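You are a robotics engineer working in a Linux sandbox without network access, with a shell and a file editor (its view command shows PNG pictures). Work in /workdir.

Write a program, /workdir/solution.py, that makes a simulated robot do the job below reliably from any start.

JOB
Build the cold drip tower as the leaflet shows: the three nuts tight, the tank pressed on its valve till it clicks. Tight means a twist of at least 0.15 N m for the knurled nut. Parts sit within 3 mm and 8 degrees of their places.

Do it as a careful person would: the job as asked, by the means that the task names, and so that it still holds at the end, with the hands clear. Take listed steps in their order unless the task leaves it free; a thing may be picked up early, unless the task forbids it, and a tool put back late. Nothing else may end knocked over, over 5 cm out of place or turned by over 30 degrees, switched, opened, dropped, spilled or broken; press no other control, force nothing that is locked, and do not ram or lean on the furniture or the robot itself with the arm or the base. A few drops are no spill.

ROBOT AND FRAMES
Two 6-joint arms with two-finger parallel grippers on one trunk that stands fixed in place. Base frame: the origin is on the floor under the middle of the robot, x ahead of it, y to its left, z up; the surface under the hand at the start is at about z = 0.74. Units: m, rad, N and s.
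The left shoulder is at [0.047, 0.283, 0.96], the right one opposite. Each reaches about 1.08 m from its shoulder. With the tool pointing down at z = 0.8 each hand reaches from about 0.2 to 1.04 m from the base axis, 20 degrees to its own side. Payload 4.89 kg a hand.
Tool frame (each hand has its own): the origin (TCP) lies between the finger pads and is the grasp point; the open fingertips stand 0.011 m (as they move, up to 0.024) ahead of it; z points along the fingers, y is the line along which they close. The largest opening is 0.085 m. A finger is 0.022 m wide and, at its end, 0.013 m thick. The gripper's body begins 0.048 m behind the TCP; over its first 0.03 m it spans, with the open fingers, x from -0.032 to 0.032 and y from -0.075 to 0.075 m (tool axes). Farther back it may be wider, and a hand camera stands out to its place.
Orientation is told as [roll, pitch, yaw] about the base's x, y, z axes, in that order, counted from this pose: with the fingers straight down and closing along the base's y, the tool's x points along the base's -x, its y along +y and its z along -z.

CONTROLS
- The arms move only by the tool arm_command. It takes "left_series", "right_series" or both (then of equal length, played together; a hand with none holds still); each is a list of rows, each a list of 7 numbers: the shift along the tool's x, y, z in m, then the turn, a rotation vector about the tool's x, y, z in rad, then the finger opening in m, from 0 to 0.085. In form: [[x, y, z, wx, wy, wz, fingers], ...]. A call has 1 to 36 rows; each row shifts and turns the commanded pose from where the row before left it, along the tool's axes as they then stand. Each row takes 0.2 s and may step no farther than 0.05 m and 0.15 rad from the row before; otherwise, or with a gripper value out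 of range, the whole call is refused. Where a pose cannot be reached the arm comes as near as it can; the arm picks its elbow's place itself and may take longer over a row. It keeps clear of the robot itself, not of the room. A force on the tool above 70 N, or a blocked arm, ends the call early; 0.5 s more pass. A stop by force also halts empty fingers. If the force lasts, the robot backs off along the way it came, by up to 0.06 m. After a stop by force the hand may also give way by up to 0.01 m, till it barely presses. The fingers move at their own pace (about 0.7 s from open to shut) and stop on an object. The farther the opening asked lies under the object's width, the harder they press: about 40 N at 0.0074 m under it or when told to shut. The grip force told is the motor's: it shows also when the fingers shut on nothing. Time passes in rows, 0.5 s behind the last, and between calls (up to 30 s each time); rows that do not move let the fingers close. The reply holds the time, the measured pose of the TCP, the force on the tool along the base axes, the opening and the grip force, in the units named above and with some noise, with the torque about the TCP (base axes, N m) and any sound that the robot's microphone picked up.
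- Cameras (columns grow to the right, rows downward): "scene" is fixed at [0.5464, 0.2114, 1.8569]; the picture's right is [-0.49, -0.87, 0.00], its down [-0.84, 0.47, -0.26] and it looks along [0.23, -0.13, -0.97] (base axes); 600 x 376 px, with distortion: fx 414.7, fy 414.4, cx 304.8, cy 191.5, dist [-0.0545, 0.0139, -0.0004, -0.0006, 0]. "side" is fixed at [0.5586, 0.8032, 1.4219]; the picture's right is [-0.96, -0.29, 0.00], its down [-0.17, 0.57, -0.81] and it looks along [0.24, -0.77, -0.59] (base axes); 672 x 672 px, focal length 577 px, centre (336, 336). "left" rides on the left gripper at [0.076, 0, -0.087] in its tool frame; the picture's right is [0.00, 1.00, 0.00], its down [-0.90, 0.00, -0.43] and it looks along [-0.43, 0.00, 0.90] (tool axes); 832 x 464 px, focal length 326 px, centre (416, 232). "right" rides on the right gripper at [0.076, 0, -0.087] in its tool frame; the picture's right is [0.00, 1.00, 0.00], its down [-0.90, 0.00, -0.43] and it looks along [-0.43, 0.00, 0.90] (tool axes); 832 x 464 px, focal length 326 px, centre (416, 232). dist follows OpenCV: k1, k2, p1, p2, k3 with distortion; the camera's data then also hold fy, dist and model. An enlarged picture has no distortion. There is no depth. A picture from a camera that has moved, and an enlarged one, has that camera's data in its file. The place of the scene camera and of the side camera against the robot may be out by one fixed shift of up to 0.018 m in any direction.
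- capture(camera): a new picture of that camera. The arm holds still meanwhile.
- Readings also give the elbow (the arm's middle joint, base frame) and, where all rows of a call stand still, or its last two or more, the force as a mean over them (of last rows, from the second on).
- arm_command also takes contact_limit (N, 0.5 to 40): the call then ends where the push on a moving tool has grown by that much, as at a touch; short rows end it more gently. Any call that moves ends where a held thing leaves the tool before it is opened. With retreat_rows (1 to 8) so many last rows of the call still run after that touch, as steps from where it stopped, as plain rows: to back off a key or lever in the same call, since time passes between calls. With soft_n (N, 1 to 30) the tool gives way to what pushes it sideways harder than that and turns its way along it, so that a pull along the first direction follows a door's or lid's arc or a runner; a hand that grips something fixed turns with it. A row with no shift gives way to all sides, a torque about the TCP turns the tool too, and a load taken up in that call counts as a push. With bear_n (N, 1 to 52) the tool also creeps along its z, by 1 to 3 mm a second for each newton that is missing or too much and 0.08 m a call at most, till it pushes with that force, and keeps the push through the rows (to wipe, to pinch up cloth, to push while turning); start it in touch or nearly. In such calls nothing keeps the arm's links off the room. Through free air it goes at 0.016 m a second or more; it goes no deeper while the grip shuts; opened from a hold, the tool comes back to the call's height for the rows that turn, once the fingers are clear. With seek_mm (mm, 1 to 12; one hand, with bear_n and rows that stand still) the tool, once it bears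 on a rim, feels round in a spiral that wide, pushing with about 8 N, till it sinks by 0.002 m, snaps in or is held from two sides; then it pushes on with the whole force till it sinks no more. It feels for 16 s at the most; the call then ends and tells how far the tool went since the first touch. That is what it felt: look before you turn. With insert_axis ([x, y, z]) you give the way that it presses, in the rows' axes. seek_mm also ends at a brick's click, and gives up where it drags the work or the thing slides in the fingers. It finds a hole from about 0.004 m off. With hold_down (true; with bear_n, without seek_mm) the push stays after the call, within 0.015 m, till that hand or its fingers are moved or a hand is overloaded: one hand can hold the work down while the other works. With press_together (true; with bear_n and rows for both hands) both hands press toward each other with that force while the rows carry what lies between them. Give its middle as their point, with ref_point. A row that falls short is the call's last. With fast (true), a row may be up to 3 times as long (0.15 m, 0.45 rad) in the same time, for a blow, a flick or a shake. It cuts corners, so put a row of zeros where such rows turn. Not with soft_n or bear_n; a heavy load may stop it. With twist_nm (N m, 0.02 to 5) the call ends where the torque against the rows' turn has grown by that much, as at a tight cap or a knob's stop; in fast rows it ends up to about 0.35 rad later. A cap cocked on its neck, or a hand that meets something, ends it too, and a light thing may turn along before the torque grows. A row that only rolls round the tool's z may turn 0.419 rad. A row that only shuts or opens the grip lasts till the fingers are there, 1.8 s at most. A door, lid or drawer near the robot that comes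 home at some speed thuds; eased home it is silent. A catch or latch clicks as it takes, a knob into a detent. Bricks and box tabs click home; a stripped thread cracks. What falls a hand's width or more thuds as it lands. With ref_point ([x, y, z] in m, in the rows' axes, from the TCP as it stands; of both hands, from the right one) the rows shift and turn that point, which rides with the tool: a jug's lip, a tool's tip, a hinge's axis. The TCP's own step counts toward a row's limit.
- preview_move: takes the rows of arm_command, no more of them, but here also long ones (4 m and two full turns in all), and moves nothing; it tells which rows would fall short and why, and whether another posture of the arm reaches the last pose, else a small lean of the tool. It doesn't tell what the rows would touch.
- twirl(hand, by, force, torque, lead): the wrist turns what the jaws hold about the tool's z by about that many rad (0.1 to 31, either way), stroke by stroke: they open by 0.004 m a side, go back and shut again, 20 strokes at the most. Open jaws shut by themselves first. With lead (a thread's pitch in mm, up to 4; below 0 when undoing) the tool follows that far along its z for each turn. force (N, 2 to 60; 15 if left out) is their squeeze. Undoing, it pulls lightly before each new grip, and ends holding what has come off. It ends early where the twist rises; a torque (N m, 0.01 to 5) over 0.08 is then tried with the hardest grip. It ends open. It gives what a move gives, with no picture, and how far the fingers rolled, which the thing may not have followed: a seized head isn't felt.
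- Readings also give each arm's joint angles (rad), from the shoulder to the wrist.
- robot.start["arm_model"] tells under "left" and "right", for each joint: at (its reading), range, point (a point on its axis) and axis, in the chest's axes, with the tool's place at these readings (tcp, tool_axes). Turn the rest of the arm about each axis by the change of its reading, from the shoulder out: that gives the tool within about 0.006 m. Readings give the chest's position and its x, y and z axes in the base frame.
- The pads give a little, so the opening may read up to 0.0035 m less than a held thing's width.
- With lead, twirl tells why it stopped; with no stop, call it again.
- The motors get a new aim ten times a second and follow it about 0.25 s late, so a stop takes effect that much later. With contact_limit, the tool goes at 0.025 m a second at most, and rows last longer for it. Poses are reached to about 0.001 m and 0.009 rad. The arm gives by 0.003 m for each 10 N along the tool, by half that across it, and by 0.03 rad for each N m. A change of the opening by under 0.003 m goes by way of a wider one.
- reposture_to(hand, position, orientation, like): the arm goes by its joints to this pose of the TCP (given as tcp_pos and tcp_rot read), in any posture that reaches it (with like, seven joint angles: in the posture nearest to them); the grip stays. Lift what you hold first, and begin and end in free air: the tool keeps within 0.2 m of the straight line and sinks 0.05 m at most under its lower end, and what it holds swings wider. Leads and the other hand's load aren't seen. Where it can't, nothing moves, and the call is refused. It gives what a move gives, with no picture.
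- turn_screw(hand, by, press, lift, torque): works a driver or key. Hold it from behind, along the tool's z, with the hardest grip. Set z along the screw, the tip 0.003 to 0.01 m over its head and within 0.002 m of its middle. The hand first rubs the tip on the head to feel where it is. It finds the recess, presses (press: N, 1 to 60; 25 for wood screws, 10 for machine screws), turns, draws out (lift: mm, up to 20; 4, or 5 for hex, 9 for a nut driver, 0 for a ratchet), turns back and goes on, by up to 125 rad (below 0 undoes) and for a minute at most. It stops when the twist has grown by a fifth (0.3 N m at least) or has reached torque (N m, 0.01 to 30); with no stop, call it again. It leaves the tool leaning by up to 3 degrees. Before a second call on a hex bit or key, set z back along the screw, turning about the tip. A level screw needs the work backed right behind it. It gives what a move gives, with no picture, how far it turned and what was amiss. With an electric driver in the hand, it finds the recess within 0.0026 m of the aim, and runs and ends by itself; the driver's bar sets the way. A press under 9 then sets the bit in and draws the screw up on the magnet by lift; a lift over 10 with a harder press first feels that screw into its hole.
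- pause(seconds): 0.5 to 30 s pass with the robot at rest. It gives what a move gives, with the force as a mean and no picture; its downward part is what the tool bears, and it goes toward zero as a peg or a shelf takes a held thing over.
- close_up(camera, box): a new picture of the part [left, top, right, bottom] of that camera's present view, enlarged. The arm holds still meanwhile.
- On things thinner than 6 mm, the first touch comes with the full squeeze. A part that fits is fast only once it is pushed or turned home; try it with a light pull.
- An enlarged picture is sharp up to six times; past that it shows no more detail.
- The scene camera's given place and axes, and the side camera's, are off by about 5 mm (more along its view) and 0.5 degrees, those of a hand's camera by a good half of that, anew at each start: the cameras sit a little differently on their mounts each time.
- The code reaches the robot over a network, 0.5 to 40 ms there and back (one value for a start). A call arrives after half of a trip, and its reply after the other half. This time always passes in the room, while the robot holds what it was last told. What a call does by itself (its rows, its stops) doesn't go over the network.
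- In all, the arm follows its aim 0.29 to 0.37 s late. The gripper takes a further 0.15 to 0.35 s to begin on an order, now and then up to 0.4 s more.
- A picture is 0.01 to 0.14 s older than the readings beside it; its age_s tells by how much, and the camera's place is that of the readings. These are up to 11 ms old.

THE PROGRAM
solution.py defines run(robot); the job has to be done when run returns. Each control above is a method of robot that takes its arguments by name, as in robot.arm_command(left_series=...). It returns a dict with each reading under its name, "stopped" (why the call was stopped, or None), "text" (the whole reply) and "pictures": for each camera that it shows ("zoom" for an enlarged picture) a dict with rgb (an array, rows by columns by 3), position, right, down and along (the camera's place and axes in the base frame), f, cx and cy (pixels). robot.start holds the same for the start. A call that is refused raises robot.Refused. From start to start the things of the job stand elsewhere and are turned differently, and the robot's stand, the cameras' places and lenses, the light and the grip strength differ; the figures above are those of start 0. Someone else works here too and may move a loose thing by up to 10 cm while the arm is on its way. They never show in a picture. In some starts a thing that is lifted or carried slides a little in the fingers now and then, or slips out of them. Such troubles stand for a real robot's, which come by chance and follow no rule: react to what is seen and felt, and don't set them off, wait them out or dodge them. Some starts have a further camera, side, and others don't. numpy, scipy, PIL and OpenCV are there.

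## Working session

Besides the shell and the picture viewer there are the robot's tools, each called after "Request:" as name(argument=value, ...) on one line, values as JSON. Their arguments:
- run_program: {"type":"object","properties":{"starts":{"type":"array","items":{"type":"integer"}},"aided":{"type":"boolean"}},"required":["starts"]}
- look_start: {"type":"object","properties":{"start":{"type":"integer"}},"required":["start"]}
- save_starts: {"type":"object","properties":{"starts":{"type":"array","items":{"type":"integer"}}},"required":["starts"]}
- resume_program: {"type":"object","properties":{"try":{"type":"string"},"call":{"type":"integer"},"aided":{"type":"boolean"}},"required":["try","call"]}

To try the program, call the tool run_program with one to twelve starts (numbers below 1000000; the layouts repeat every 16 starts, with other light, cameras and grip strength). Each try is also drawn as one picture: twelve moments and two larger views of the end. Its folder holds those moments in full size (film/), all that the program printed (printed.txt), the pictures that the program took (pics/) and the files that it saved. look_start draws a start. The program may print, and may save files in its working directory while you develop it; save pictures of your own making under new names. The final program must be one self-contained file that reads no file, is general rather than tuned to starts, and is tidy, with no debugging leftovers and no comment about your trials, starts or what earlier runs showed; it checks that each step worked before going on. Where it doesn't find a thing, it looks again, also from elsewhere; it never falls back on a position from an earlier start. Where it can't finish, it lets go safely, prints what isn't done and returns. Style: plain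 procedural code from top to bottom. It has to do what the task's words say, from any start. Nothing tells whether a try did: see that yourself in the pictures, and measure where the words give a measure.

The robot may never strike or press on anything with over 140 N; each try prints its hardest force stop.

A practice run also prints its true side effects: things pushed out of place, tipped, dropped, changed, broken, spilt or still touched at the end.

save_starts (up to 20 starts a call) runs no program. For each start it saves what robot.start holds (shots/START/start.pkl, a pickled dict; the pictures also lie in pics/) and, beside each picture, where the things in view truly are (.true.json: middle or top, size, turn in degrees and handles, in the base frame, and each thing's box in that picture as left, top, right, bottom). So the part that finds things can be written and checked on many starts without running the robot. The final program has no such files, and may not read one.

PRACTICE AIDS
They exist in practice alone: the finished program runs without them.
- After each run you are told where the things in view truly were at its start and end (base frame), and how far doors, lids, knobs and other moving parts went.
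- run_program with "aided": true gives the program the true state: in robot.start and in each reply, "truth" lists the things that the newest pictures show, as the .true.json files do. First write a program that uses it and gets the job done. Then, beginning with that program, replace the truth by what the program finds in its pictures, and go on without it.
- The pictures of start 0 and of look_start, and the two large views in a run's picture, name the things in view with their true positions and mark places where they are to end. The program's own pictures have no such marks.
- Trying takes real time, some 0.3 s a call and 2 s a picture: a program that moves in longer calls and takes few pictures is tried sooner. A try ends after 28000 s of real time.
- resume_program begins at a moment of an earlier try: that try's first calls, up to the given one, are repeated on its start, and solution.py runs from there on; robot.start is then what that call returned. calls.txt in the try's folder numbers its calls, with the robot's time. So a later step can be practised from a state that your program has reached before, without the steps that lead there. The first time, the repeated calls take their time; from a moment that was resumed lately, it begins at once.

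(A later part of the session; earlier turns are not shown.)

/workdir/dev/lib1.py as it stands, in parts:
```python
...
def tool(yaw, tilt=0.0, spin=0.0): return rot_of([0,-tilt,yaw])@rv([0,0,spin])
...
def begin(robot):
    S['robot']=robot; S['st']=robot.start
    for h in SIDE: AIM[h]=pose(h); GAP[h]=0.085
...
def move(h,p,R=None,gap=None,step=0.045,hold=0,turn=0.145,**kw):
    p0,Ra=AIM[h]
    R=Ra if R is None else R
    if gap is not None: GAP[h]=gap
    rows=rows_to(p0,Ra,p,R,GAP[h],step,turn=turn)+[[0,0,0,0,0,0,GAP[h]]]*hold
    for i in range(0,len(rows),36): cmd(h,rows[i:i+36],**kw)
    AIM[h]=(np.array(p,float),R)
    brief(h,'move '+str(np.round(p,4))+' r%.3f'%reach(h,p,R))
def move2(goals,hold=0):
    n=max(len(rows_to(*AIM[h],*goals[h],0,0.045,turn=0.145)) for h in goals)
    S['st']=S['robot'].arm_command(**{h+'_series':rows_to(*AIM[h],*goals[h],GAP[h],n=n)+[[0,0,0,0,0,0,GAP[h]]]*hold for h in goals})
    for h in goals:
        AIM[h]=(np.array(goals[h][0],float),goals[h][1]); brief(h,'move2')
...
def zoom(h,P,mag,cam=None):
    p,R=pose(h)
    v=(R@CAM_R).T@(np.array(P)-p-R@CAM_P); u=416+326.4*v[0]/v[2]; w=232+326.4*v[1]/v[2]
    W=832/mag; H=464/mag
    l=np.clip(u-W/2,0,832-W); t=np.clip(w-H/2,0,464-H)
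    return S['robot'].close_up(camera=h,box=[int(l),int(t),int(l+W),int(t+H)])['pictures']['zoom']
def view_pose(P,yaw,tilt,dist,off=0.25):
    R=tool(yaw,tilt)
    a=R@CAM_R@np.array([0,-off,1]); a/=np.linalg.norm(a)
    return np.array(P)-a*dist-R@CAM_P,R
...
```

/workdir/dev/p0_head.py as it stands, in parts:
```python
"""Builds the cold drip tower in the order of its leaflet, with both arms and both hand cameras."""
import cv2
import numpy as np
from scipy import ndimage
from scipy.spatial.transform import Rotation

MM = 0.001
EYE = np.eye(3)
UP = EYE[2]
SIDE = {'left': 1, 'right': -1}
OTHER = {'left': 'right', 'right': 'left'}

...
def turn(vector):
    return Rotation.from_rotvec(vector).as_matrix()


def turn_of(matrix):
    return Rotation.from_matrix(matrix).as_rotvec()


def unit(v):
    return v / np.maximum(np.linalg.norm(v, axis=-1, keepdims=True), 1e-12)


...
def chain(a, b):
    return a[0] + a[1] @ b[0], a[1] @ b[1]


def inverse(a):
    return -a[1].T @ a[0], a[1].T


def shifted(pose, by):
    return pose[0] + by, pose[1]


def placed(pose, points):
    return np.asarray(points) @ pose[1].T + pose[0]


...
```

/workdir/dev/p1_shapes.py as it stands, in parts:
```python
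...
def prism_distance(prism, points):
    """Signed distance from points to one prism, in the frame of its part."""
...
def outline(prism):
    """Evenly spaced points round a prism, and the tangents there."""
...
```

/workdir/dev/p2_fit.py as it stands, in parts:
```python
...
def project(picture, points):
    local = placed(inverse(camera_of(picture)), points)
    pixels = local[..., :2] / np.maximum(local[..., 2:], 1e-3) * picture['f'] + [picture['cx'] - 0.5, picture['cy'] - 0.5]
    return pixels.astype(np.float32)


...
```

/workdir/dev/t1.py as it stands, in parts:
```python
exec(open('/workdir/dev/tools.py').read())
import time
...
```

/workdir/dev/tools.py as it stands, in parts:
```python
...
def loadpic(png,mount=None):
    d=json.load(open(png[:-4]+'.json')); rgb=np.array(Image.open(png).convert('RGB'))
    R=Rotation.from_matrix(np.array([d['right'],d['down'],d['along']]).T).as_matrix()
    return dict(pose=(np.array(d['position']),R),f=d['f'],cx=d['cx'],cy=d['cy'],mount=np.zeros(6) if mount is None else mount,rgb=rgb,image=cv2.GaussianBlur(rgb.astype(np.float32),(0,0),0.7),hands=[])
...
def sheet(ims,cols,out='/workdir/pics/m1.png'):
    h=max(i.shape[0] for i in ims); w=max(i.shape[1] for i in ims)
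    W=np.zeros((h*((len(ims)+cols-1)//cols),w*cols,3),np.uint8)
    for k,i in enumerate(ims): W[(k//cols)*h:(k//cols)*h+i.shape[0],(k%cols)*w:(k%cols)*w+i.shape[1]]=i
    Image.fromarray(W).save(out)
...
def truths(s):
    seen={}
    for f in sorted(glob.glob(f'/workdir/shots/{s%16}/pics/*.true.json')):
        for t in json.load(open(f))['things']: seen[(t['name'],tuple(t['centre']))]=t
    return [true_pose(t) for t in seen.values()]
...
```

Request:
run_program(starts=[0], aided=true)

```text
start 0: the program ran to its end; ended at 166 s after 129 calls; force stops 0; side effects: none; picture: runs/010_start0/film.png
truly, at the start (base frame, m): tower base middle [0.834, 0.031, 0.757], turned -79.0 degrees; dark leg middle [0.91, -0.179, 0.807], turned -88.0 degrees; pale leg middle [0.848, -0.181, 0.798], turned -88.0 degrees; dark leg middle [0.914, -0.258, 0.807], turned -88.0 degrees; pale leg middle [0.852, -0.261, 0.798], turned -88.0 degrees; dark leg middle [0.917, -0.338, 0.807], turned -88.0 degrees; pale leg middle [0.855, -0.341, 0.798], turned -88.0 degrees; dark deck middle [0.875, 0.33, 0.766], turned -90.0 degrees; pale deck middle [0.725, 0.33, 0.766], turned -90.0 degrees; coffee carafe middle [0.726, -0.363, 0.783], turned -49.0 degrees; filter cup middle [1.045, -0.066, 0.773], turned -162.0 degrees; filter sieve middle [0.695, -0.001, 0.767], turned -128.0 degrees; shower plate middle [0.64, 0.092, 0.751], turned 161.0 degrees; drip valve middle [0.93, -0.461, 0.761], turned -33.0 degrees; tank lid middle [0.675, -0.27, 0.756], turned 45.0 degrees; knurled nut middle [0.827, 0.209, 0.753], turned 39.0 degrees
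truly, at the end (base frame, m): tower base middle [0.787, 0.049, 0.757], turned -90.0 degrees; dark leg middle [0.75, 0.097, 0.822], turned -90.0 degrees; pale leg middle [0.848, -0.181, 0.798], turned -88.0 degrees; dark leg middle [0.826, 0.046, 0.822], turned -90.0 degrees; pale leg middle [0.852, -0.261, 0.798], turned -88.0 degrees; dark leg middle [0.91, -0.327, 0.808], turned -104.0 degrees; pale leg middle [0.855, -0.341, 0.798], turned -88.0 degrees; dark deck middle [0.786, 0.043, 0.863], turned -89.0 degrees; pale deck middle [0.725, 0.33, 0.766], turned -90.0 degrees; coffee carafe middle [0.772, 0.049, 0.798], turned -49.0 degrees; filter cup middle [1.045, -0.066, 0.773], turned -162.0 degrees; filter sieve middle [0.695, -0.001, 0.767], turned -128.0 degrees; shower plate middle [0.64, 0.092, 0.751], turned 161.0 degrees; drip valve middle [0.93, -0.461, 0.761], turned -33.0 degrees; tank lid middle [0.675, -0.269, 0.756], turned 45.0 degrees; knurled nut middle [0.827, 0.209, 0.753], turned 39.0 degrees
```

```bash
cd /workdir; grep -v '^move' runs/010_start0/log.txt | sed 's/stopped in row \([0-9]*\) ([a-z]* hand): the force on the tool changed by as much as was asked; the commanded pose now lies on the row.s line, as far along as the tool got/STOP\1/g' | cut -c1-260
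```

```text
   truth tower base [0.834, 0.031, 0.757] -79.0 0 [0.74, 0.774]
grip 0.0584 left t 12.2 [0.8186, 0.0277, 0.7773] err [-9.   5.1 -2. ] [-6. -2. 18.] F [-0.3, -1.5, -0.5] T [-0.36, 0.16, 0.17] gap 0.0677 36.1 None []
   truth tower base [0.787, 0.049, 0.762] -90.0 3 [0.74, 0.783]
touch left t 22.1 [0.7718, 0.0484, 0.7781] err [-8.2  4.8  7.4] [ -0. -13.  18.] F [-0.6, 0.1, -6.5] T [0.13, -0.14, 0.08] gap 0.0677 36.6 STOP7 ["STOP7"]
   >>> tower base short by [ 0.5 -1.2  0.8]
grip 0.0827 left t 24.2 [0.7712, 0.0481, 0.7772] err [-0.6 -0.3 -0.9] [-5. -2. 18.] F [-0.9, 0.2, -0.6] T [-0.01, 0.02, 0.03] gap 0.0836 0.0 None []
   truth tower base [0.787, 0.049, 0.757] -90.0 0 [0.74, 0.774]
   truth tower base [0.787, 0.049, 0.757] -90.0 0 [0.74, 0.774]
   truth coffee carafe [0.726, -0.363, 0.783] -49.0 0 [0.745, 0.821]
grip 0.0520 right t 39.1 [0.7264, -0.3633, 0.8114] err [0.4 0.3 0.4] [-2. -2. -0.] F [0.6, 0.2, -0.2] T [0.04, -0.02, -0.01] gap 0.057 23.1 None []
   truth coffee carafe [0.772, 0.049, 0.809] -49.0 0 [0.771, 0.847]
touch right t 50.1 [0.7724, 0.049, 0.8262] err [-0.2  0.3  4.1] [-2. -2. -0.] F [0.3, 0.4, 0.5] T [-0.04, -0.02, 0.0] gap 0.057 23.7 STOP8 ["STOP8"]
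   >>> coffee carafe short by [-0.   0.3 -0.2]
grip 0.0720 right t 51.3 [0.7724, 0.049, 0.8262] err [0. 0. 0.] [-2. -2. -0.] F [-0.1, 0.4, 0.1] T [0.01, 0.0, 0.01] gap 0.0724 0.1 None []
   truth coffee carafe [0.772, 0.049, 0.798] -49.0 0 [0.76, 0.836]
   truth dark leg [0.91, -0.179, 0.807] -88.0 0 [0.745, 0.869]
grip 0.0020 right t 62.5 [0.9099, -0.1781, 0.8712] err [-1.2  0.1 -0. ] [3. 0. 0.] F [-0.4, 0.5, -0.1] T [-0.01, -0.02, 0.05] gap 0.01 29.3 None []
   truth dark leg [0.753, 0.102, 0.84] -90.0 0 [0.778, 0.902]
touch right t 74.7 [0.7527, 0.102, 0.8968] err [ -2.4  -1.1 -18. ] [ 2. -7. -2.] F [0.0, -0.6, 2.0] T [-0.08, 0.01, 0.0] gap 0.01 28.6 STOP9 ["STOP9"]
   >>> dark leg short by [ 0.8  0.1 10.6]
grip 0.0250 right t 76.2 [0.7528, 0.102, 0.8968] err [0.1 0.  0. ] [ 2. -5. -2.] F [0.3, -0.2, -0.4] T [0.02, 0.0, -0.02] gap 0.0249 0.1 None []
   truth dark leg [0.752, 0.101, 0.822] -90.0 0 [0.76, 0.884]
   truth dark leg [0.914, -0.258, 0.807] -88.0 0 [0.745, 0.869]
grip 0.0020 right t 88.2 [0.914, -0.258, 0.8712] err [-0.6  0.4  0.1] [ 0. -5.  0.] F [-0.8, -1.1, -0.2] T [-0.01, -0.02, -0.04] gap 0.0101 28.0 None []
   truth dark leg [0.829, 0.048, 0.84] -90.0 0 [0.778, 0.902]
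touch right t 102.0 [0.8294, 0.049, 0.886] err [  28.3 -115.5    2.1] [  3. -10.   9.] F [-1.4, -2.0, 5.2] T [-0.13, 0.05, 0.0] gap 0.0101 28.1 None []
   >>> dark leg short by [ 1.4 -0.  -0.2]
grip 0.0251 right t 103.7 [0.8293, 0.0488, 0.886] err [  28.2 -115.7    2.1] [  5. -10.   9.] F [-0.2, -0.6, 0.3] T [-0.02, 0.0, -0.02] gap 0.0247 0.0 None []
   truth dark leg [0.828, 0.049, 0.822] -90.0 0 [0.76, 0.884]
   truth dark leg [0.917, -0.338, 0.807] -88.0 0 [0.745, 0.869]
grip 0.0020 right t 116.8 [0.9182, -0.3381, 0.8702] err [  33.8 -115.1   -1.3] [  5. -12.  12.] F [0.3, -0.4, -0.7] T [0.04, 0.01, -0.02] gap 0.0016 0.0 None []
   truth dark leg [0.828, 0.049, 0.822] -90.0 0 [0.76, 0.884]
touch right t 129.8 [0.756, -0.0034, 0.882] err [  29.1 -117.    -1.4] [  2. -12.  16.] F [-0.7, 0.3, -0.4] T [0.01, -0.01, -0.01] gap 0.0016 0.0 None []
   >>> dark leg short by [ 2.8 -0.3 -3.2]
grip 0.0166 right t 131.0 [0.7549, -0.0029, 0.8821] err [  28.  -116.5   -1.3] [  2. -12.  16.] F [0.1, 0.6, -0.8] T [0.02, 0.0, -0.01] gap 0.0162 0.0 None []
   truth dark leg [0.828, 0.049, 0.822] -90.0 0 [0.76, 0.884]
   truth dark deck [0.875, 0.33, 0.766] -90.0 0 [0.761, 0.771]
touch left t 145.5 [0.9052, 0.3305, 0.7746] err [-4.1  4.4 -0.6] [ 4. -9. 17.] F [0.5, -0.5, 0.6] T [0.02, 0.02, 0.0] gap 0.0665 0.0 None []
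grip 0.0400 left t 147.0 [0.9052, 0.3305, 0.7746] err [-4.1  4.4 -0.6] [ 4. -9. 17.] F [-0.1, -0.1, 0.7] T [-0.04, -0.09, 0.01] gap 0.0498 34.2 None []
   truth dark deck [0.874, 0.33, 0.796] -90.0 0 [0.791, 0.801]
   truth dark deck [0.789, 0.049, 0.894] -90.0 0 [0.888, 0.899]
touch left t 162.8 [0.8206, 0.0502, 0.8737] err [-1.   3.   3.1] [ 0. -7. 18.] F [0.1, -0.3, 1.6] T [0.0, 0.04, -0.01] gap 0.0498 34.2 STOP17 ["STOP17"]
   >>> dark deck short by [0.4 0.7 0.1]
grip 0.0640 left t 164.0 [0.8206, 0.0502, 0.8737] err [0. 0. 0.] [ 0. -7. 18.] F [-0.1, -0.2, 0.6] T [-0.03, -0.02, 0.01] gap 0.0641 0.0 None []
   truth dark deck [0.786, 0.043, 0.863] -89.0 11 [0.841, 0.884]
```

```bash
cd /workdir; cat > dev/showlog.sh <<'E'
#!/bin/bash
sed 's/stopped in row \([0-9]*\) ([a-z]* hand): the force on the tool changed by as much as was asked; the commanded pose now lies on the row.s line, as far along as the tool got/STOP\1/g; s/ None \[\]//; s/  */ /g' $1
E
chmod +x dev/showlog.sh; dev/showlog.sh runs/010_start0/log.txt | sed -n '1,10p;44,64p' | cut -c1-600
```

```text
move [0.5048 0.244 1.0879] r0.516 left t 1.5 [0.5048, 0.244, 1.0879] err [0. 0. 0.] [0. 0. 0.] F [0.4, -0.6, -0.8] T [-0.01, -0.01, 0.0] gap 0.0854 0.0
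move [0.8193 0.0281 1.0879] r0.831 left t 4.0 [0.8081, 0.035, 1.0872] err [-11.2 6.9 -0.7] [-1. -5. 18.] F [-0.4, 0.6, -1.3] T [0.07, 0.02, 0.02] gap 0.0854 0.1 None ['left hand out of reach, approached as far as the arm can: row 9 (row 9: joint 3 at its end (1 is at the shoulder); short by 0.012 m and 0.017 rad)']
move [0.8193 0.0281 0.8475] r0.755 left t 6.4 [0.8104, 0.0305, 0.8475] err [-8.9 2.4 0. ] [-6. -2. 20.] F [0.2, 0.0, -0.6] T [0.03, 0.0, 0.0] gap 0.0854 0.1
 truth tower base [0.834, 0.031, 0.757] -79.0 0 [0.74, 0.774]
move [0.8193 0.0281 0.7775] r0.746 left t 8.2 [0.8105, 0.0342, 0.7758] err [-8.8 6.1 -1.7] [-6. -2. 20.] F [0.4, 1.0, -0.2] T [0.03, -0.03, 0.02] gap 0.0854 0.0
move [0.8263 0.0233 0.7789] r0.755 left t 9.1 [0.8171, 0.0293, 0.7773] err [-9.2 6. -1.6] [-6. -2. 20.] F [-0.8, -0.5, -0.5] T [0.03, 0.01, -0.02] gap 0.0854 0.1
move [0.828 0.0224 0.779 ] r0.757 left t 9.9 [0.8198, 0.0278, 0.7772] err [-8.2 5.4 -1.8] [-6. -2. 20.] F [0.1, -0.8, -0.2] T [0.0, 0.0, -0.01] gap 0.0854 0.0
move [0.8276 0.0226 0.7793] r0.756 left t 10.8 [0.819, 0.0282, 0.7771] err [-8.6 5.6 -2.2] [-6. -2. 20.] F [1.1, -0.6, -0.9] T [0.02, 0.0, 0.01] gap 0.0854 0.0
grip 0.0584 left t 12.2 [0.8186, 0.0277, 0.7773] err [-9. 5.1 -2. ] [-6. -2. 18.] F [-0.3, -1.5, -0.5] T [-0.36, 0.16, 0.17] gap 0.0677 36.1
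move [0.8276 0.0226 0.7993] r0.758 left t 13.8 [0.819, 0.0285, 0.7986] err [-8.6 5.9 -0.7] [-4. -3. 20.] F [-0.1, 0.5, -10.4] T [-0.03, 0.16, 0.01] gap 0.0677 36.5
 truth coffee carafe [0.772, 0.049, 0.798] -49.0 0 [0.76, 0.836]
move [0.7724 0.049 0.921 ] r0.770 right t 54.0 [0.7723, 0.0483, 0.9203] err [-0.1 -0.7 -0.7] [-2. -2. -0.] F [-0.3, 0.6, 0.4] T [0.01, -0.01, -0.03] gap 0.0724 0.0
move [ 0.91 -0.179 0.921] r0.799 right t 55.8 [0.9095, -0.1836, 0.9222] err [-0.5 -4.6 1.2] [5. 2. 0.] F [-0.5, 0.3, 0.5] T [0.04, -0.03, 0.0] gap 0.0294 0.0
move [ 0.91 -0.179 0.921] r0.799 right t 57.0 [0.9097, -0.1834, 0.9213] err [-0.3 -4.4 0.3] [3. 0. 0.] F [-0.5, -0.2, -0.6] T [0.01, 0.04, 0.02] gap 0.0294 0.1
 truth dark leg [0.91, -0.179, 0.807] -88.0 0 [0.745, 0.869]
move [ 0.91 -0.179 0.871] r0.788 right t 58.7 [0.9086, -0.1801, 0.871] err [-1.4 -1.1 0. ] [3. 2. 0.] F [0.1, -0.3, -0.5] T [0.02, 0.03, -0.04] gap 0.0294 0.0
move [ 0.9111 -0.1781 0.871 ] r0.790 right t 59.6 [0.9098, -0.1782, 0.8703] err [-1.3 -0.1 -0.7] [3. 2. 0.] F [0.1, -0.7, -0.7] T [-0.03, 0.01, -0.02] gap 0.0294 0.1
move [ 0.9113 -0.1788 0.8716] r0.790 right t 60.4 [0.9102, -0.1797, 0.8714] err [-1.1 -0.9 -0.2] [3. 0. 0.] F [-0.4, -0.4, 1.1] T [0.01, 0.02, -0.04] gap 0.0294 0.0
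move [ 0.9111 -0.1782 0.8712] r0.790 right t 61.2 [0.9099, -0.1781, 0.8712] err [-1.2 0.1 -0. ] [3. 0. 0.] F [-0.1, 1.1, 0.3] T [0.0, -0.01, 0.01] gap 0.0294 0.0
grip 0.0020 right t 62.5 [0.9099, -0.1781, 0.8712] err [-1.2 0.1 -0. ] [3. 0. 0.] F [-0.4, 0.5, -0.1] T [-0.01, -0.02, 0.05] gap 0.01 29.3
move [ 0.9111 -0.1782 0.8912] r0.794 right t 64.1 [0.9105, -0.1789, 0.8915] err [-0.6 -0.7 0.3] [3. 2. 0.] F [0.1, 0.3, -0.1] T [-0.02, 0.0, -0.01] gap 0.01 29.6
move [ 0.9111 -0.1782 1.0262] r0.834 right t 65.4 [0.9082, -0.1809, 0.9909] err [ -2.9 -2.7 -35.3] [ 3. -7. 0.] F [0.6, -0.7, -0.3] T [0.02, -0.01, -0.01] gap 0.01 29.2 None ['right hand out of reach, approached as far as the arm can: row 3 (row 3: joint 3 at its end (1 is at the shoulder); short by 0.034 m and 0.0 rad)']
move [0.7519 0.1019 1.0262] r0.817 right t 67.6 [0.749, 0.1017, 0.9928] err [ -2.9 -0.2 -33.4] [ 7. -5. -2.] F [-0.7, -0.4, 0.0] T [-0.03, -0.02, -0.04] gap 0.01 29.3
move [0.7519 0.1019 0.9042] r0.779 right t 69.8 [0.75, 0.101, 0.8846] err [ -1.9 -0.9 -19.6] [ 4. -19. -2.] F [0.2, -1.3, 23.7] T [-0.16, -0.03, 0.01] gap 0.01 29.1
move [0.7535 0.1026 0.9199] r0.784 right t 70.7 [0.7511, 0.1015, 0.8853] err [ -2.4 -1.1 -34.6] [-2. -7. -2.] F [1.9, -1.5, -0.1] T [-0.15, -0.04, 0.01] gap 0.01 29.2
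move [0.7541 0.1029 0.935 ] r0.789 right t 71.5 [0.7507, 0.1017, 0.9019] err [ -3.4 -1.2 -33.1] [ 5. -7. -2.] F [0.3, 0.2, -0.1] T [0.02, 0.03, -0.03] gap 0.01 29.0
move [0.7551 0.1031 0.9368] r0.790 right t 72.4 [0.7522, 0.1018, 0.9024] err [ -2.9 -1.3 -34.4] [ 4. -5. -2.] F [0.8, -0.4, 0.8] T [-0.02, 0.01, -0.04] gap 0.01 28.7
 truth dark leg [0.753, 0.102, 0.84] -90.0 0 [0.778, 0.902]
touch right t 74.7 [0.7527, 0.102, 0.8968] err [ -2.4 -1.1 -18. ] [ 2. -7. -2.] F [0.0, -0.6, 2.0] T [-0.08, 0.01, 0.0] gap 0.01 28.6 STOP9 ["STOP9"]
 >>> dark leg short by [ 0.8 0.1 10.6]
grip 0.0250 right t 76.2 [0.7528, 0.102, 0.8968] err [0.1 0. 0. ] [ 2. -5. -2.] F [0.3, -0.2, -0.4] T [0.02, 0.0, -0.02] gap 0.0249 0.1
```

View /workdir/runs/010_start0/film.png

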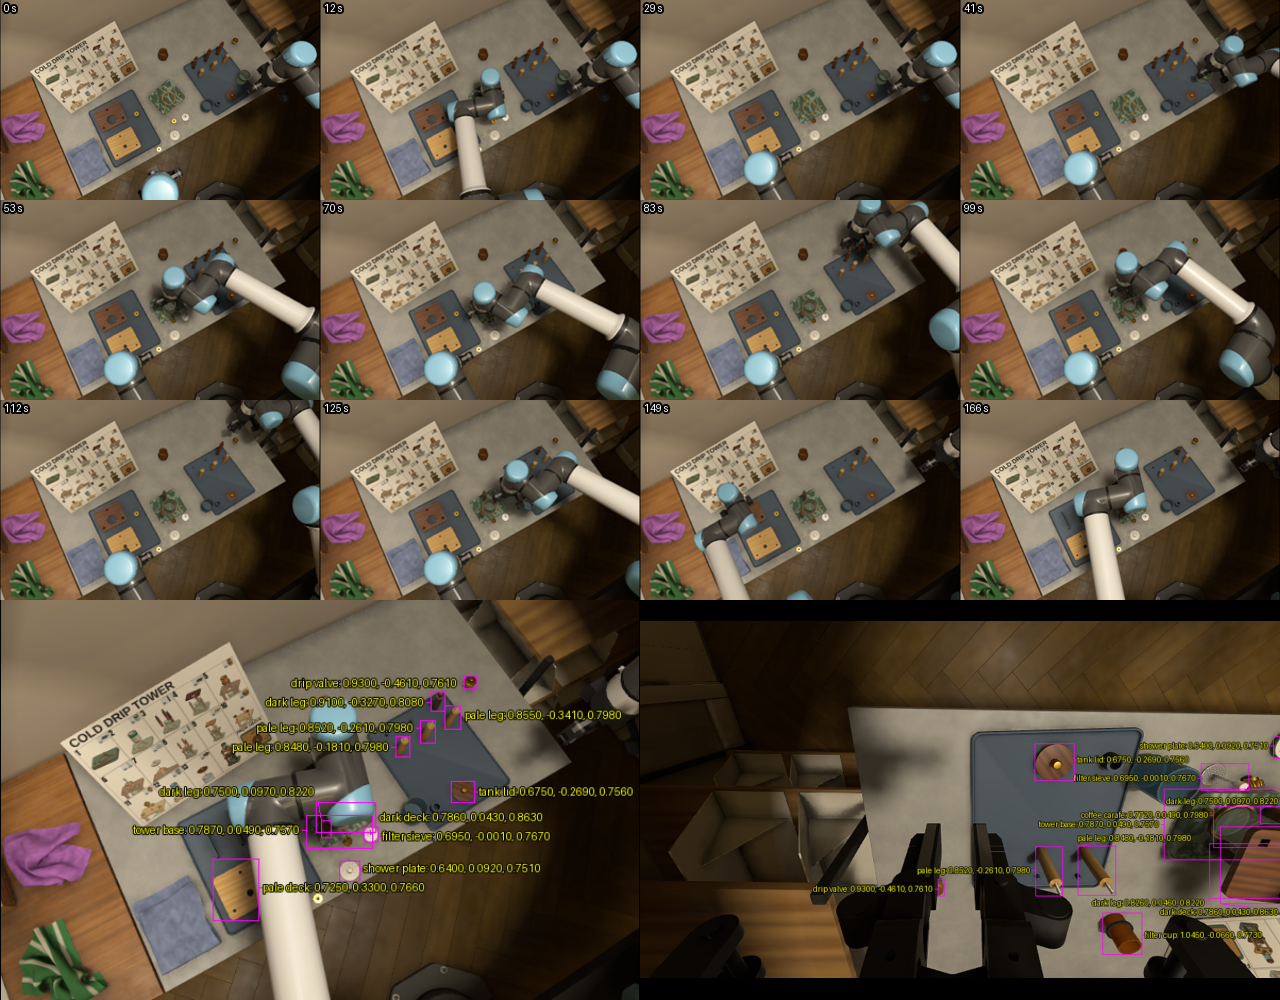

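```bash
cd /workdir; cat > dev/e6.py <<'E'
def run(robot):
    begin(robot)
    P=np.array([0.62,-0.2,1.0])
    move2({'right':(P,tool(0,0)),'left':view_pose(P+[0,0,0.09],-np.pi/2,1.13,0.42,0.0)},hold=2)
    for yaw,g in ((0,0.085),(np.pi/2,0.085),(np.pi/2,0.03),(-np.pi/2,0.0)):
        move('right',P,tool(yaw,0),gap=g,hold=4); zoom('left',P+[0,0,0.09],1.9)
E
cat dev/lib1.py dev/e6.py > solution.py
```

```text
(no output)
```

Request:
run_program(starts=[3])

```text
start 3: the program ran to its end; ended at 18 s after 9 calls; force stops 0; side effects: none; picture: runs/011_start3/film.png
truly, at the start (base frame, m): tower base middle [0.842, 0.006, 0.757], turned 160.0 degrees; dark leg middle [0.928, -0.185, 0.807], turned -90.0 degrees; pale leg middle [0.866, -0.185, 0.798], turned -90.0 degrees; dark leg middle [0.928, -0.265, 0.807], turned -90.0 degrees; pale leg middle [0.866, -0.265, 0.798], turned -90.0 degrees; dark leg middle [0.928, -0.345, 0.807], turned -90.0 degrees; pale leg middle [0.866, -0.345, 0.798], turned -90.0 degrees; dark deck middle [0.875, 0.33, 0.766], turned -90.0 degrees; pale deck middle [0.725, 0.33, 0.766], turned -90.0 degrees; coffee carafe middle [0.774, -0.285, 0.783], turned 19.0 degrees; filter cup middle [1.032, -0.421, 0.773], turned 152.0 degrees; filter sieve middle [0.788, -0.505, 0.767], turned 34.0 degrees; shower plate middle [0.738, 0.207, 0.756], turned 127.0 degrees; drip valve middle [0.682, -0.006, 0.761], turned -151.0 degrees; tank lid middle [0.641, -0.429, 0.751], turned -149.0 degrees; knurled nut middle [0.798, 0.142, 0.748], turned -89.0 degrees
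truly, at the end (base frame, m): tower base middle [0.842, 0.006, 0.757], turned 160.0 degrees; dark leg middle [0.928, -0.185, 0.807], turned -90.0 degrees; pale leg middle [0.866, -0.185, 0.798], turned -90.0 degrees; dark leg middle [0.928, -0.265, 0.807], turned -90.0 degrees; pale leg middle [0.866, -0.265, 0.798], turned -90.0 degrees; dark leg middle [0.928, -0.345, 0.807], turned -90.0 degrees; pale leg middle [0.866, -0.345, 0.798], turned -90.0 degrees; dark deck middle [0.875, 0.33, 0.766], turned -90.0 degrees; pale deck middle [0.725, 0.33, 0.766], turned -90.0 degrees; coffee carafe middle [0.774, -0.285, 0.783], turned 19.0 degrees; filter cup middle [1.032, -0.421, 0.773], turned 152.0 degrees; filter sieve middle [0.788, -0.505, 0.767], turned 34.0 degrees; shower plate middle [0.738, 0.207, 0.756], turned 127.0 degrees; drip valve middle [0.682, -0.006, 0.761], turned -151.0 degrees; tank lid middle [0.641, -0.429, 0.751], turned -149.0 degrees; knurled nut middle [0.798, 0.142, 0.748], turned -89.0 degrees
```

```bash
cd /workdir; dev/showlog.sh runs/011_start3/log.txt | cut -c1-300; cat > dev/t2.py <<'E'
exec(open('/workdir/dev/tools.py').read())
fs=sorted(glob.glob('/workdir/runs/011_start3/pics/*zoom.png'))
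ims=[]
for f in fs:
    p=loadpic(f)
    s=0.0005
    X,Zz=np.meshgrid(np.arange(-0.14,0.14,s),np.arange(0.24,-0.04,-s))
    pts=np.stack([0.62+X,-0.2+0*X,1.0+Zz],-1)
    px=project(p,pts); im=cv2.remap(p['rgb'],px[...,0],px[...,1],cv2.INTER_LINEAR)
    im=(255*(im/255.)**0.45).astype(np.uint8)
    for k in range(-12,14,2):
        u=int((k*0.01+0.14)/s); im[:,u]=(im[:,u]*0.6+np.array([0,100,100])*(2 if k==0 else 1)).clip(0,255); cv2.putText(im,str(k*10),(u-10,555),0,0.35,(255,255,0))
    for k in range(-2,24,2):
        v=int((0.24-k*0.01)/s); im[v]=(im[v]*0.6+np.array([0,100,100])*(2 if k==0 else 1)).clip(0,255); cv2.putText(im,str(k*10),(2,v),0,0.35,(255,255,0))
    ims.append(im)
sheet(ims,2)
E
python3 dev/t2.py
```

```text
move2 right t 3.8 [0.6195, -0.2003, 1.0003] err [-0.5 -0.3 0.3] [0. 0. 0.] F [-0.4, 0.4, -0.6] T [0.0, 0.01, 0.02] gap 0.0852 0.1
move2 left t 3.8 [0.62, 0.1086, 1.1218] err [ 0. -0.6 1. ] [4. 2. 3.] F [0.0, 0.4, -0.2] T [0.0, -0.02, 0.01] gap 0.0848 0.0
move [ 0.62 -0.2 1. ] r0.562 right t 5.5 [0.6194, -0.2003, 1.0004] err [-0.6 -0.3 0.4] [0. 0. 0.] F [-0.1, 0.0, 0.3] T [-0.03, 0.03, 0.01] gap 0.0852 0.1
move [ 0.62 -0.2 1. ] r0.562 right t 9.2 [0.6187, -0.2, 1.0004] err [-1.3 0. 0.4] [-0. 2. 2.] F [-0.3, -0.8, 0.9] T [-0.01, -0.01, 0.0] gap 0.0852 0.0
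move [ 0.62 -0.2 1. ] r0.562 right t 11.5 [0.6187, -0.2, 1.0004] err [-1.3 0. 0.4] [-0. 2. 2.] F [0.3, -0.2, -1.2] T [-0.01, -0.04, 0.01] gap 0.0299 0.0
move [ 0.62 -0.2 1. ] r0.562 right t 17.5 [0.6194, -0.2005, 1.0007] err [-0.6 -0.5 0.7] [-2. 2. -0.] F [0.0, -0.4, 0.1] T [-0.01, 0.01, -0.02] gap 0.0 26.8
```

View /workdir/pics/m1.png

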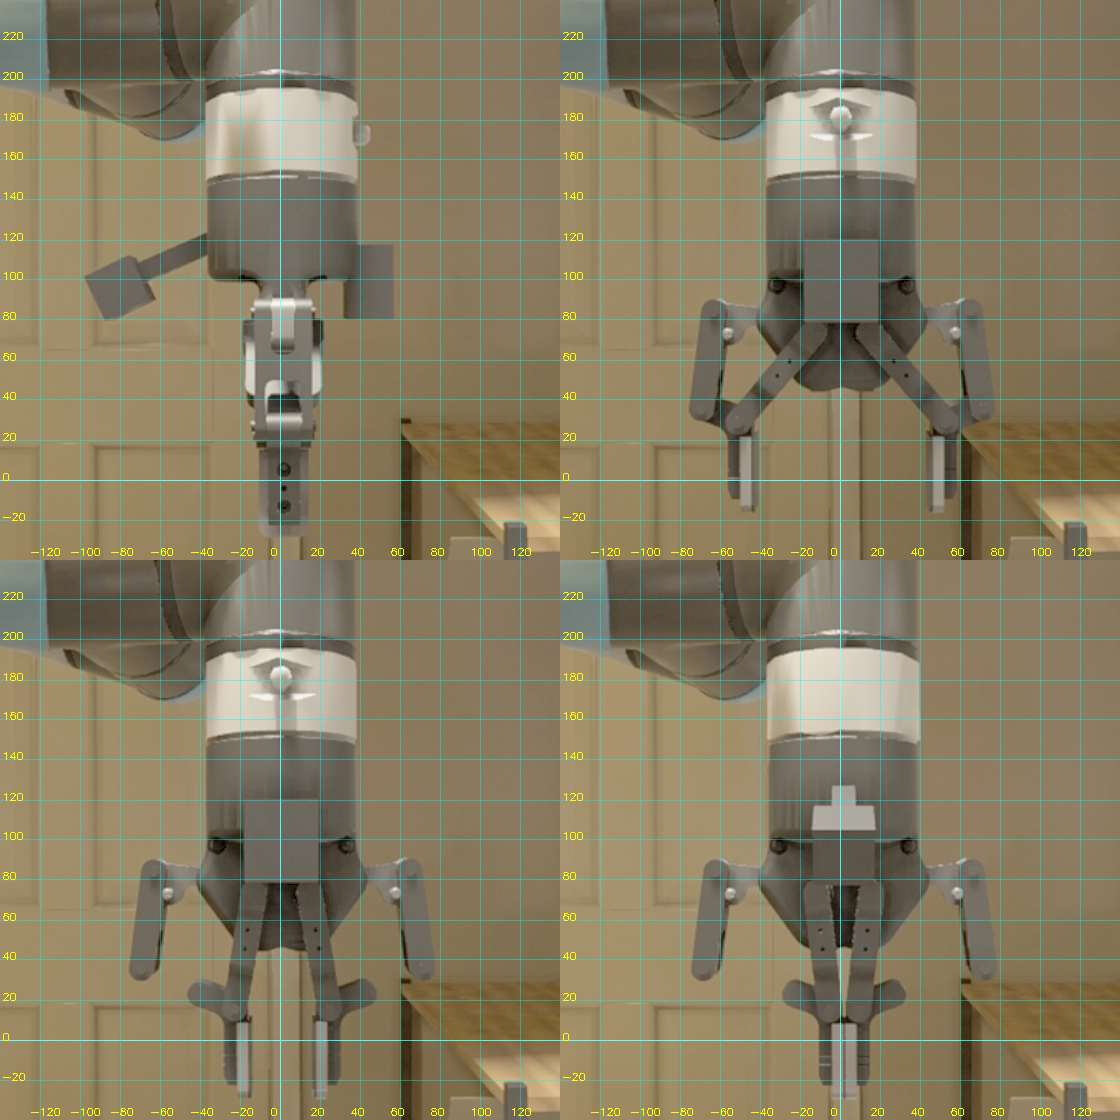

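```bash
cd /workdir; python3 - <<'E'
import re
s=open('dev/p0_head.py').read()
s=s.replace('import cv2\n','from types import SimpleNamespace\n\nimport cv2\n')
s=s.replace("UP = EYE[2]\n","UP = EYE[2]\nTABLE = 0.74\n")
open('dev/p0_head.py','w').write(s)
E
cat > dev/p3_arm.py <<'E'
# ---------------------------------------------------------------- reach and clearance

FINGERS_DOWN = np.diag([-1.0, 1.0, -1.0])
CAMERA = np.array([0.0767, 0, -0.0863]), Rotation.from_matrix([[0, -0.9027, -0.4304], [1, 0, 0], [0, -0.4304, 0.9027]]).as_matrix()
OPEN = 0.085
UPPER_ARM, FOREARM, LONGEST = 0.425, 0.392, 0.803


def fingertip(gap):
    """How far the fingertips stand ahead of the TCP at this opening."""
    return np.sqrt(0.05715 ** 2 - (gap / 2 - 0.0059) ** 2) - 0.033


def hand_balls(gap):
    """Balls (x, y, z, radius) in the tool frame that fill the gripper and its camera."""
    y, z = gap / 2 / MM, fingertip(gap) / MM
    half = [(x, y + 3.5, z - back, 4) for x in (-8, 0, 8) for back in (3, 10, 18, 26, 34)]
    half += [(x, y + 8.5, z - back, 5) for x in (-5, 5) for back in (12, 22, 32)]
    half += [(0, y + 8, z - 47, 14), (0, y + 24, z - 50, 12), (0, y / 2 + 10, z / 2 - 62, 18), (0, 12, -65, 19), (0, 28, -88, 21)]
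    half += [(x, 68, -back, 9) for x in (-7, 7) for back in (41, 55, 70, 85)]
    body = [(82, 0, -98, 23), (50, 0, -117, 13), (-44, 0, -101, 27)] + [(0, 0, -back, 41) for back in (128, 165, 205, 242, 268)]
    return np.array(half + [(x, -y, z, r) for x, y, z, r in half] + body) * MM


def shape_balls(shape):
    """Small balls spread over a shape."""
    points = []
    for prism in shape:
        kind, x, y, half_x, _, _, z0, z1 = prism
        if kind != HOLE:
            rim = outline(prism)[0]
            rim = rim[::len(rim) // int(np.clip(half_x / 0.003, 4, 22))]
            rim = np.vstack([rim, (rim[::2] + [x, y]) / 2, [[x, y]]]) if half_x > 0.03 else rim
            points += [np.column_stack([rim, np.full(len(rim), z)]) for z in np.linspace(z0, z1, 2 + int((z1 - z0) / 0.03))]
    points = np.vstack(points)
    return np.column_stack([points, np.zeros(len(points))])


def arm_axes(hand, tips, ways):
    """For TCP places and tool directions: the shoulder, the wrist, the normal of the arm's plane, and the wrist's middle link."""
    shoulder = np.array([0.06, 0.42 * SIDE[hand], 0.96])
    wrist = tips - 0.242 * ways
    out = wrist - shoulder
    bearing = np.arctan2(out[:, 1], out[:, 0]) + SIDE[hand] * np.arcsin(np.minimum(0.134 / np.hypot(out[:, 0], out[:, 1]), 1))
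    across = np.column_stack([-np.sin(bearing), np.cos(bearing), np.zeros(len(out))])
    return shoulder, wrist, across, unit(np.cross(ways, across))


def postures_of(hand, poses):
    """Poses as rows of place, tool direction and roll of the last joint; such rows can be blended."""
    tips, frames = np.array([p for p, _ in poses]), np.array([r for _, r in poses])
    link = arm_axes(hand, tips, frames[:, :, 2])[3]
    roll = np.arctan2((link * frames[:, :, 1]).sum(1), -(link * frames[:, :, 0]).sum(1))
    return np.column_stack([tips, frames[:, :, 2], roll])


def frames_of(hand, postures):
    ways, roll = unit(postures[:, 3:6]), postures[:, 6:]
    link = arm_axes(hand, postures[:, :3], ways)[3]
    x = -np.cos(roll) * link - np.sin(roll) * np.cross(ways, link)
    return np.stack([x, np.cross(ways, x), ways], 2)


def body_balls(hand, postures, balls):
    """Centres and radii of the balls of hand and arm in each posture, and how far within reach each posture is."""
    frames = frames_of(hand, postures)
    shoulder, wrist, across, link = arm_axes(hand, postures[:, :3], frames[:, :, 2])
    outward, bend = across * SIDE[hand], wrist - 0.1 * link
    end = bend + 0.134 * outward
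    length = np.linalg.norm(end - shoulder, axis=1, keepdims=True)
    cosine = np.clip((UPPER_ARM ** 2 + length ** 2 - FOREARM ** 2) / (2 * UPPER_ARM * length), -1, 1)
    elbow = shoulder + UPPER_ARM * (cosine * (end - shoulder) + np.sqrt(1 - cosine ** 2) * np.cross(end - shoulder, across)) / length
    arm = [wrist - 0.05 * link, bend, bend - 0.025 * link, bend + 0.05 * outward, bend + 0.1 * outward, end + 0.025 * outward]
    arm += [end + (elbow - end) * k / 7 for k in range(8)] + [elbow - 0.138 * outward]
    centres = np.concatenate([postures[:, None, :3] + balls[:, :3] @ frames.transpose(0, 2, 1), np.stack(arm, 1)], 1)
    radii = np.concatenate([balls[:, 3], [0.045] * 12 + [0.055, 0.07, 0.075]])
    spare = np.min([LONGEST - length[:, 0], length[:, 0] - 0.3, 0.2 * (2.9 - np.abs(postures[:, 6])),
                    0.2 * (0.9 - np.abs((frames[:, :, 2] * across).sum(1)))], 0)
    return centres, radii, spare


def room_distance(job, points, skip=()):
    """The distance from points to the table, the wall, the leaflet and all known things but those to skip."""
    x, y, z = np.moveaxis(points, -1, 0)
    distance = np.minimum(np.maximum(z - TABLE, 0.57 - x), 1.24 - x)
    distance = np.minimum(distance, np.maximum(0.85 * (1.03 - x) + 0.52 * (z - TABLE), 0.05 - y))
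    for thing in job.things:
        if thing.pose is not None and not thing.hand and all(thing is not other for other in skip):
            local = placed(inverse(thing.pose), points)
            near = prism_distance(bounds(thing.shape), local) < np.minimum(distance, 0.06)
            if near.any():
                own = np.min([prism_distance(prism, local[near]) for prism in thing.shape if prism[0] != HOLE], 0)
                distance[near] = np.minimum(distance[near], own)
    return distance


def bounds(shape):
    return (SOLID, 0, 0, max(abs(p[1]) + p[3] for p in shape), max(abs(p[2]) + p[4] for p in shape), 0,
            min(p[6] for p in shape), max(p[7] for p in shape))


def loaded_balls(job, hand):
    """The balls of a hand as it is now, with what it holds."""
    balls = [hand_balls(job.reply[hand + '_finger_gap'])]
    for thing in job.things:
        if thing.hand == hand:
            load = shape_balls(thing.shape)
            balls.append(np.column_stack([placed(thing.grasp, load[:, :3]), load[:, 3]]))
    return np.vstack(balls)


def arm_now(job, hand):
    centres, radii, _ = body_balls(hand, postures_of(hand, [job.aim[hand]]), loaded_balls(job, hand))
    return centres[0], radii


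def clearance(job, hand, postures, balls, skip=(), other=None):
    """For each posture: the room left round hand and arm, and the reach to spare. other holds the other arm's balls."""
    centres, radii, spare = body_balls(hand, postures, balls)
    room = np.full(len(postures), -1.0)
    good = spare > -0.01
    if good.any():
        room[good] = (room_distance(job, centres[good], skip) - radii).min(1)
    if good.any() and other is not None:
        mine, theirs = radii > 0.008, other[1] > 0.008
        apart = cdist(centres[good][:, mine].reshape(-1, 3), other[0][theirs]) - other[1][theirs]
        room[good] = np.minimum(room[good], (apart.min(1).reshape(good.sum(), -1) - radii[mine]).min(1) - 0.03)
    return room, spare


def blend(corners, stride=0.02):
    """Postures at even steps along the straight pieces between corner postures."""
    pieces = [corners[:1]]
    for a, b in zip(corners, corners[1:]):
        pieces.append(np.linspace(a, b, 2 + int(travel_length(b - a) / stride))[1:])
    return np.vstack(pieces)


def travel_length(step):
    return np.maximum(np.linalg.norm(step[..., :3], axis=-1), 0.4 * np.linalg.norm(step[..., 3:], axis=-1))


def find_path(job, hand, goal):
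    """The corner postures of a short way to the goal that stays within reach and well clear of everything, or None."""
    random = np.random.default_rng(0)
    ends, balls, other = postures_of(hand, [job.aim[hand], goal]), loaded_balls(job, hand), arm_now(job, OTHER[hand])
    end_room, end_spare = clearance(job, hand, ends, balls, other=other)
    for margin, size in ((0.035, 0.1), (0.03, 0.2), (0.02, 0.3), (0.012, 0.35)):
        paths = np.tile(ends[[0, 0, 1, 1]], (120, 1, 1))
        vias = paths[1:, 1:3]
        vias += (vias[:, ::-1] - vias) * random.random((119, 2, 1)) ** 3 * 0.5
        vias[..., :3] += size * random.random((119, 2, 1)) * random.uniform([-1.2, -0.5, -0.1], [0.1, 0.5, 1], (119, 2, 3))
        vias[..., 3] += 2 * size * random.random((119, 2)) ** 2
        vias[..., 3:6] = unit(vias[..., 3:6])
        for corners in paths[np.argsort(travel_length(np.diff(paths, axis=1)).sum(1))]:
            postures = blend(corners)
            away = np.linalg.norm(postures[:, None, :3] - ends[:, :3], axis=2)
            needed = np.minimum(margin, (end_room - MM + 0.3 * away).min(1))
            if (body_balls(hand, postures, balls[:1])[2] >= min(0, end_spare.min() - MM)).all():
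                if (clearance(job, hand, postures, balls, other=other)[0] >= needed).all():
                    return corners
    return None


# ---------------------------------------------------------------- moving the arms

def tool_pose(job, hand):
    """The measured pose of a TCP."""
    return np.array(job.reply[hand + '_tcp_pos']), Rotation.from_euler('xyz', job.reply[hand + '_tcp_rot']).as_matrix() @ FINGERS_DOWN


def take_reply(job, hand, reply, resync=False):
    """Keeps the readings; after a call that didn't run as given, the commanded pose is the measured one."""
    job.reply = reply
    now = tool_pose(job, hand)
    astray = np.linalg.norm(now[0] - job.aim[hand][0]) > 0.008 or np.linalg.norm(turn_of(now[1].T @ job.aim[hand][1])) > 0.03
    if resync or astray or reply['stopped'] or 'short by' in reply['text']:
        job.aim[hand] = now
    for thing in job.things:
        if thing.hand == hand:
            thing.pose = chain(now, thing.grasp)


def follow(job, hand, poses, rest=0, **options):
    """Runs through the poses, one a row, and then rests for some rows. Returns why it was stopped, or None."""
    poses = list(poses) + [poses[-1]] * rest
    for first in range(0, len(poses), 36):
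        rows = []
        for pose in poses[first:first + 36]:
            shift, rotation = chain(inverse(job.aim[hand]), pose)
            rows.append([float(v) for v in (*shift, *turn_of(rotation), job.gap[hand])])
            job.aim[hand] = pose
        take_reply(job, hand, job.robot.arm_command(**{hand + '_series': rows}, **options))
        if job.reply['stopped'] or job.aim[hand] is not pose:
            return job.reply['stopped'] or 'the arm fell short'
    return None


def straight(job, hand, goal, stride=0.02, **options):
    """Moves the TCP to a pose on a straight line."""
    start = job.aim[hand]
    shift, spin = goal[0] - start[0], turn_of(start[1].T @ goal[1])
    count = 1 + int(max(np.linalg.norm(shift) / stride, np.linalg.norm(spin) / min(10 * stride, 0.14)))
    return follow(job, hand, [(start[0] + shift * k, start[1] @ turn(spin * k)) for k in np.arange(1, count + 1) / count], **options)


def travel(job, hand, goal, rest=2):
    """Moves the TCP to a pose round all that is in the way. Tells whether it got there."""
    corners = find_path(job, hand, goal)
    if corners is None:
        return False
    postures = blend(corners, 0.03 if any(thing.hand == hand for thing in job.things) else 0.045)
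    poses = list(zip(postures[:, :3], frames_of(hand, postures)))
    rows = []
    for a, b in zip(poses, poses[1:]):
        spin = turn_of(a[1].T @ b[1])
        count = 1 + int(np.linalg.norm(spin) / 0.145)
        rows += [(a[0] + (b[0] - a[0]) * k, a[1] @ turn(spin * k)) for k in np.arange(1, count + 1) / count]
    return follow(job, hand, rows, rest) is None


def settle(job, hand, goal, point=np.zeros(3), tolerance=0.35 * MM):
    """Corrects the arm's small errors till a point of the tool frame is where the goal pose has it."""
    for _ in range(5):
        error = placed(goal, point) - placed(tool_pose(job, hand), point)
        if np.linalg.norm(error * [1, 1, 0.4]) < tolerance:
            return
        straight(job, hand, shifted(job.aim[hand], 0.75 * error), rest=1)


def grip(job, hand, gap):
    """Sets the opening and returns what it then reads."""
    job.gap[hand] = float(np.clip(gap, 0, OPEN))
    follow(job, hand, [job.aim[hand]])
    return job.reply[hand + '_finger_gap']


E
sed -i 's/^from scipy.spatial.transform import Rotation/from scipy.spatial.distance import cdist\nfrom scipy.spatial.transform import Rotation/' dev/p0_head.py
cat > dev/t3.py <<'E'
exec(open('/workdir/dev/tools.py').read())
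import time
st=pickle.load(open('/workdir/shots/0/start.pkl','rb'))
job=SimpleNamespace(reply=st,things=[SimpleNamespace(name=n,shape=SHAPES[n],pose=p,hand=None) for n,p in truths(0)],aim={},gap={})
for h in SIDE:
    job.aim[h]=tool_pose(job,h); P=postures_of(h,[job.aim[h]]); print(P,np.abs(frames_of(h,P)[0]-job.aim[h][1]).max(), st[h+'_joint angles'], st[h+'_elbow']); c,r,s=body_balls(h,P,hand_balls(0.085)); print(c[0,-2:],s)
def tool(yaw,tilt): return Rotation.from_euler('xyz',[0,-tilt,yaw]).as_matrix()@FINGERS_DOWN
g=(np.array([0.7,-0.1,0.9]),tool(0.7,0.4)@turn([0,0,0.5])); P=postures_of('right',[g]); print(np.abs(frames_of('right',P)[0]-g[1]).max())
job.aim['right']=(np.array([0.78,-0.26,0.8]),tool(0,0))
for g in ((np.array([1.03,-0.26,0.83]),tool(0,0.6)),(np.array([0.78,0.0,0.85]),tool(1,0))):
    t=time.time(); print(np.round(find_path(job,'right',g),2),time.time()-t)
E
python3 dev/t3.py
```

```text
[[ 0.5048      0.244       1.0879      0.          0.         -1.
  -0.09285331]] 0.0 [0.093, -0.068, 0.0, 1.778, 1.709, 1.571, 0.093] [0.0295, 0.4159, 1.3842]
[[0.03107974 0.42269309 1.38400633]
 [0.01828439 0.28528756 1.38400633]] [0.18]
[[ 0.62       -0.2664      1.0251      0.          0.         -1.
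   0.03484059]] 6.938893903907228e-18 [0.035, 0.209, 0.0, 1.642, 1.852, 1.571, 0.035] [0.1474, -0.4118, 1.3764]
[[ 0.1483045  -0.41692217  1.37571365]
 [ 0.14349747 -0.27900592  1.37571365]] [0.18]
1.1102230246251565e-16
[[ 0.78 -0.26  0.8   0.    0.   -1.    0.04]
 [ 0.85 -0.3   0.93  0.3   0.   -0.95  0.03]
 [ 0.9  -0.29  0.93  0.58  0.   -0.82  0.03]
 [ 1.03 -0.26  0.83  0.56  0.   -0.83  0.03]] 0.9756534099578857
[[ 0.78 -0.26  0.8   0.    0.   -1.    0.04]
 [ 0.76 -0.23  0.84  0.    0.   -1.   -0.07]
 [ 0.78 -0.01  0.85  0.02  0.   -1.   -0.61]
 [ 0.78  0.    0.85  0.    0.   -1.   -0.63]] 0.02551102638244629
```

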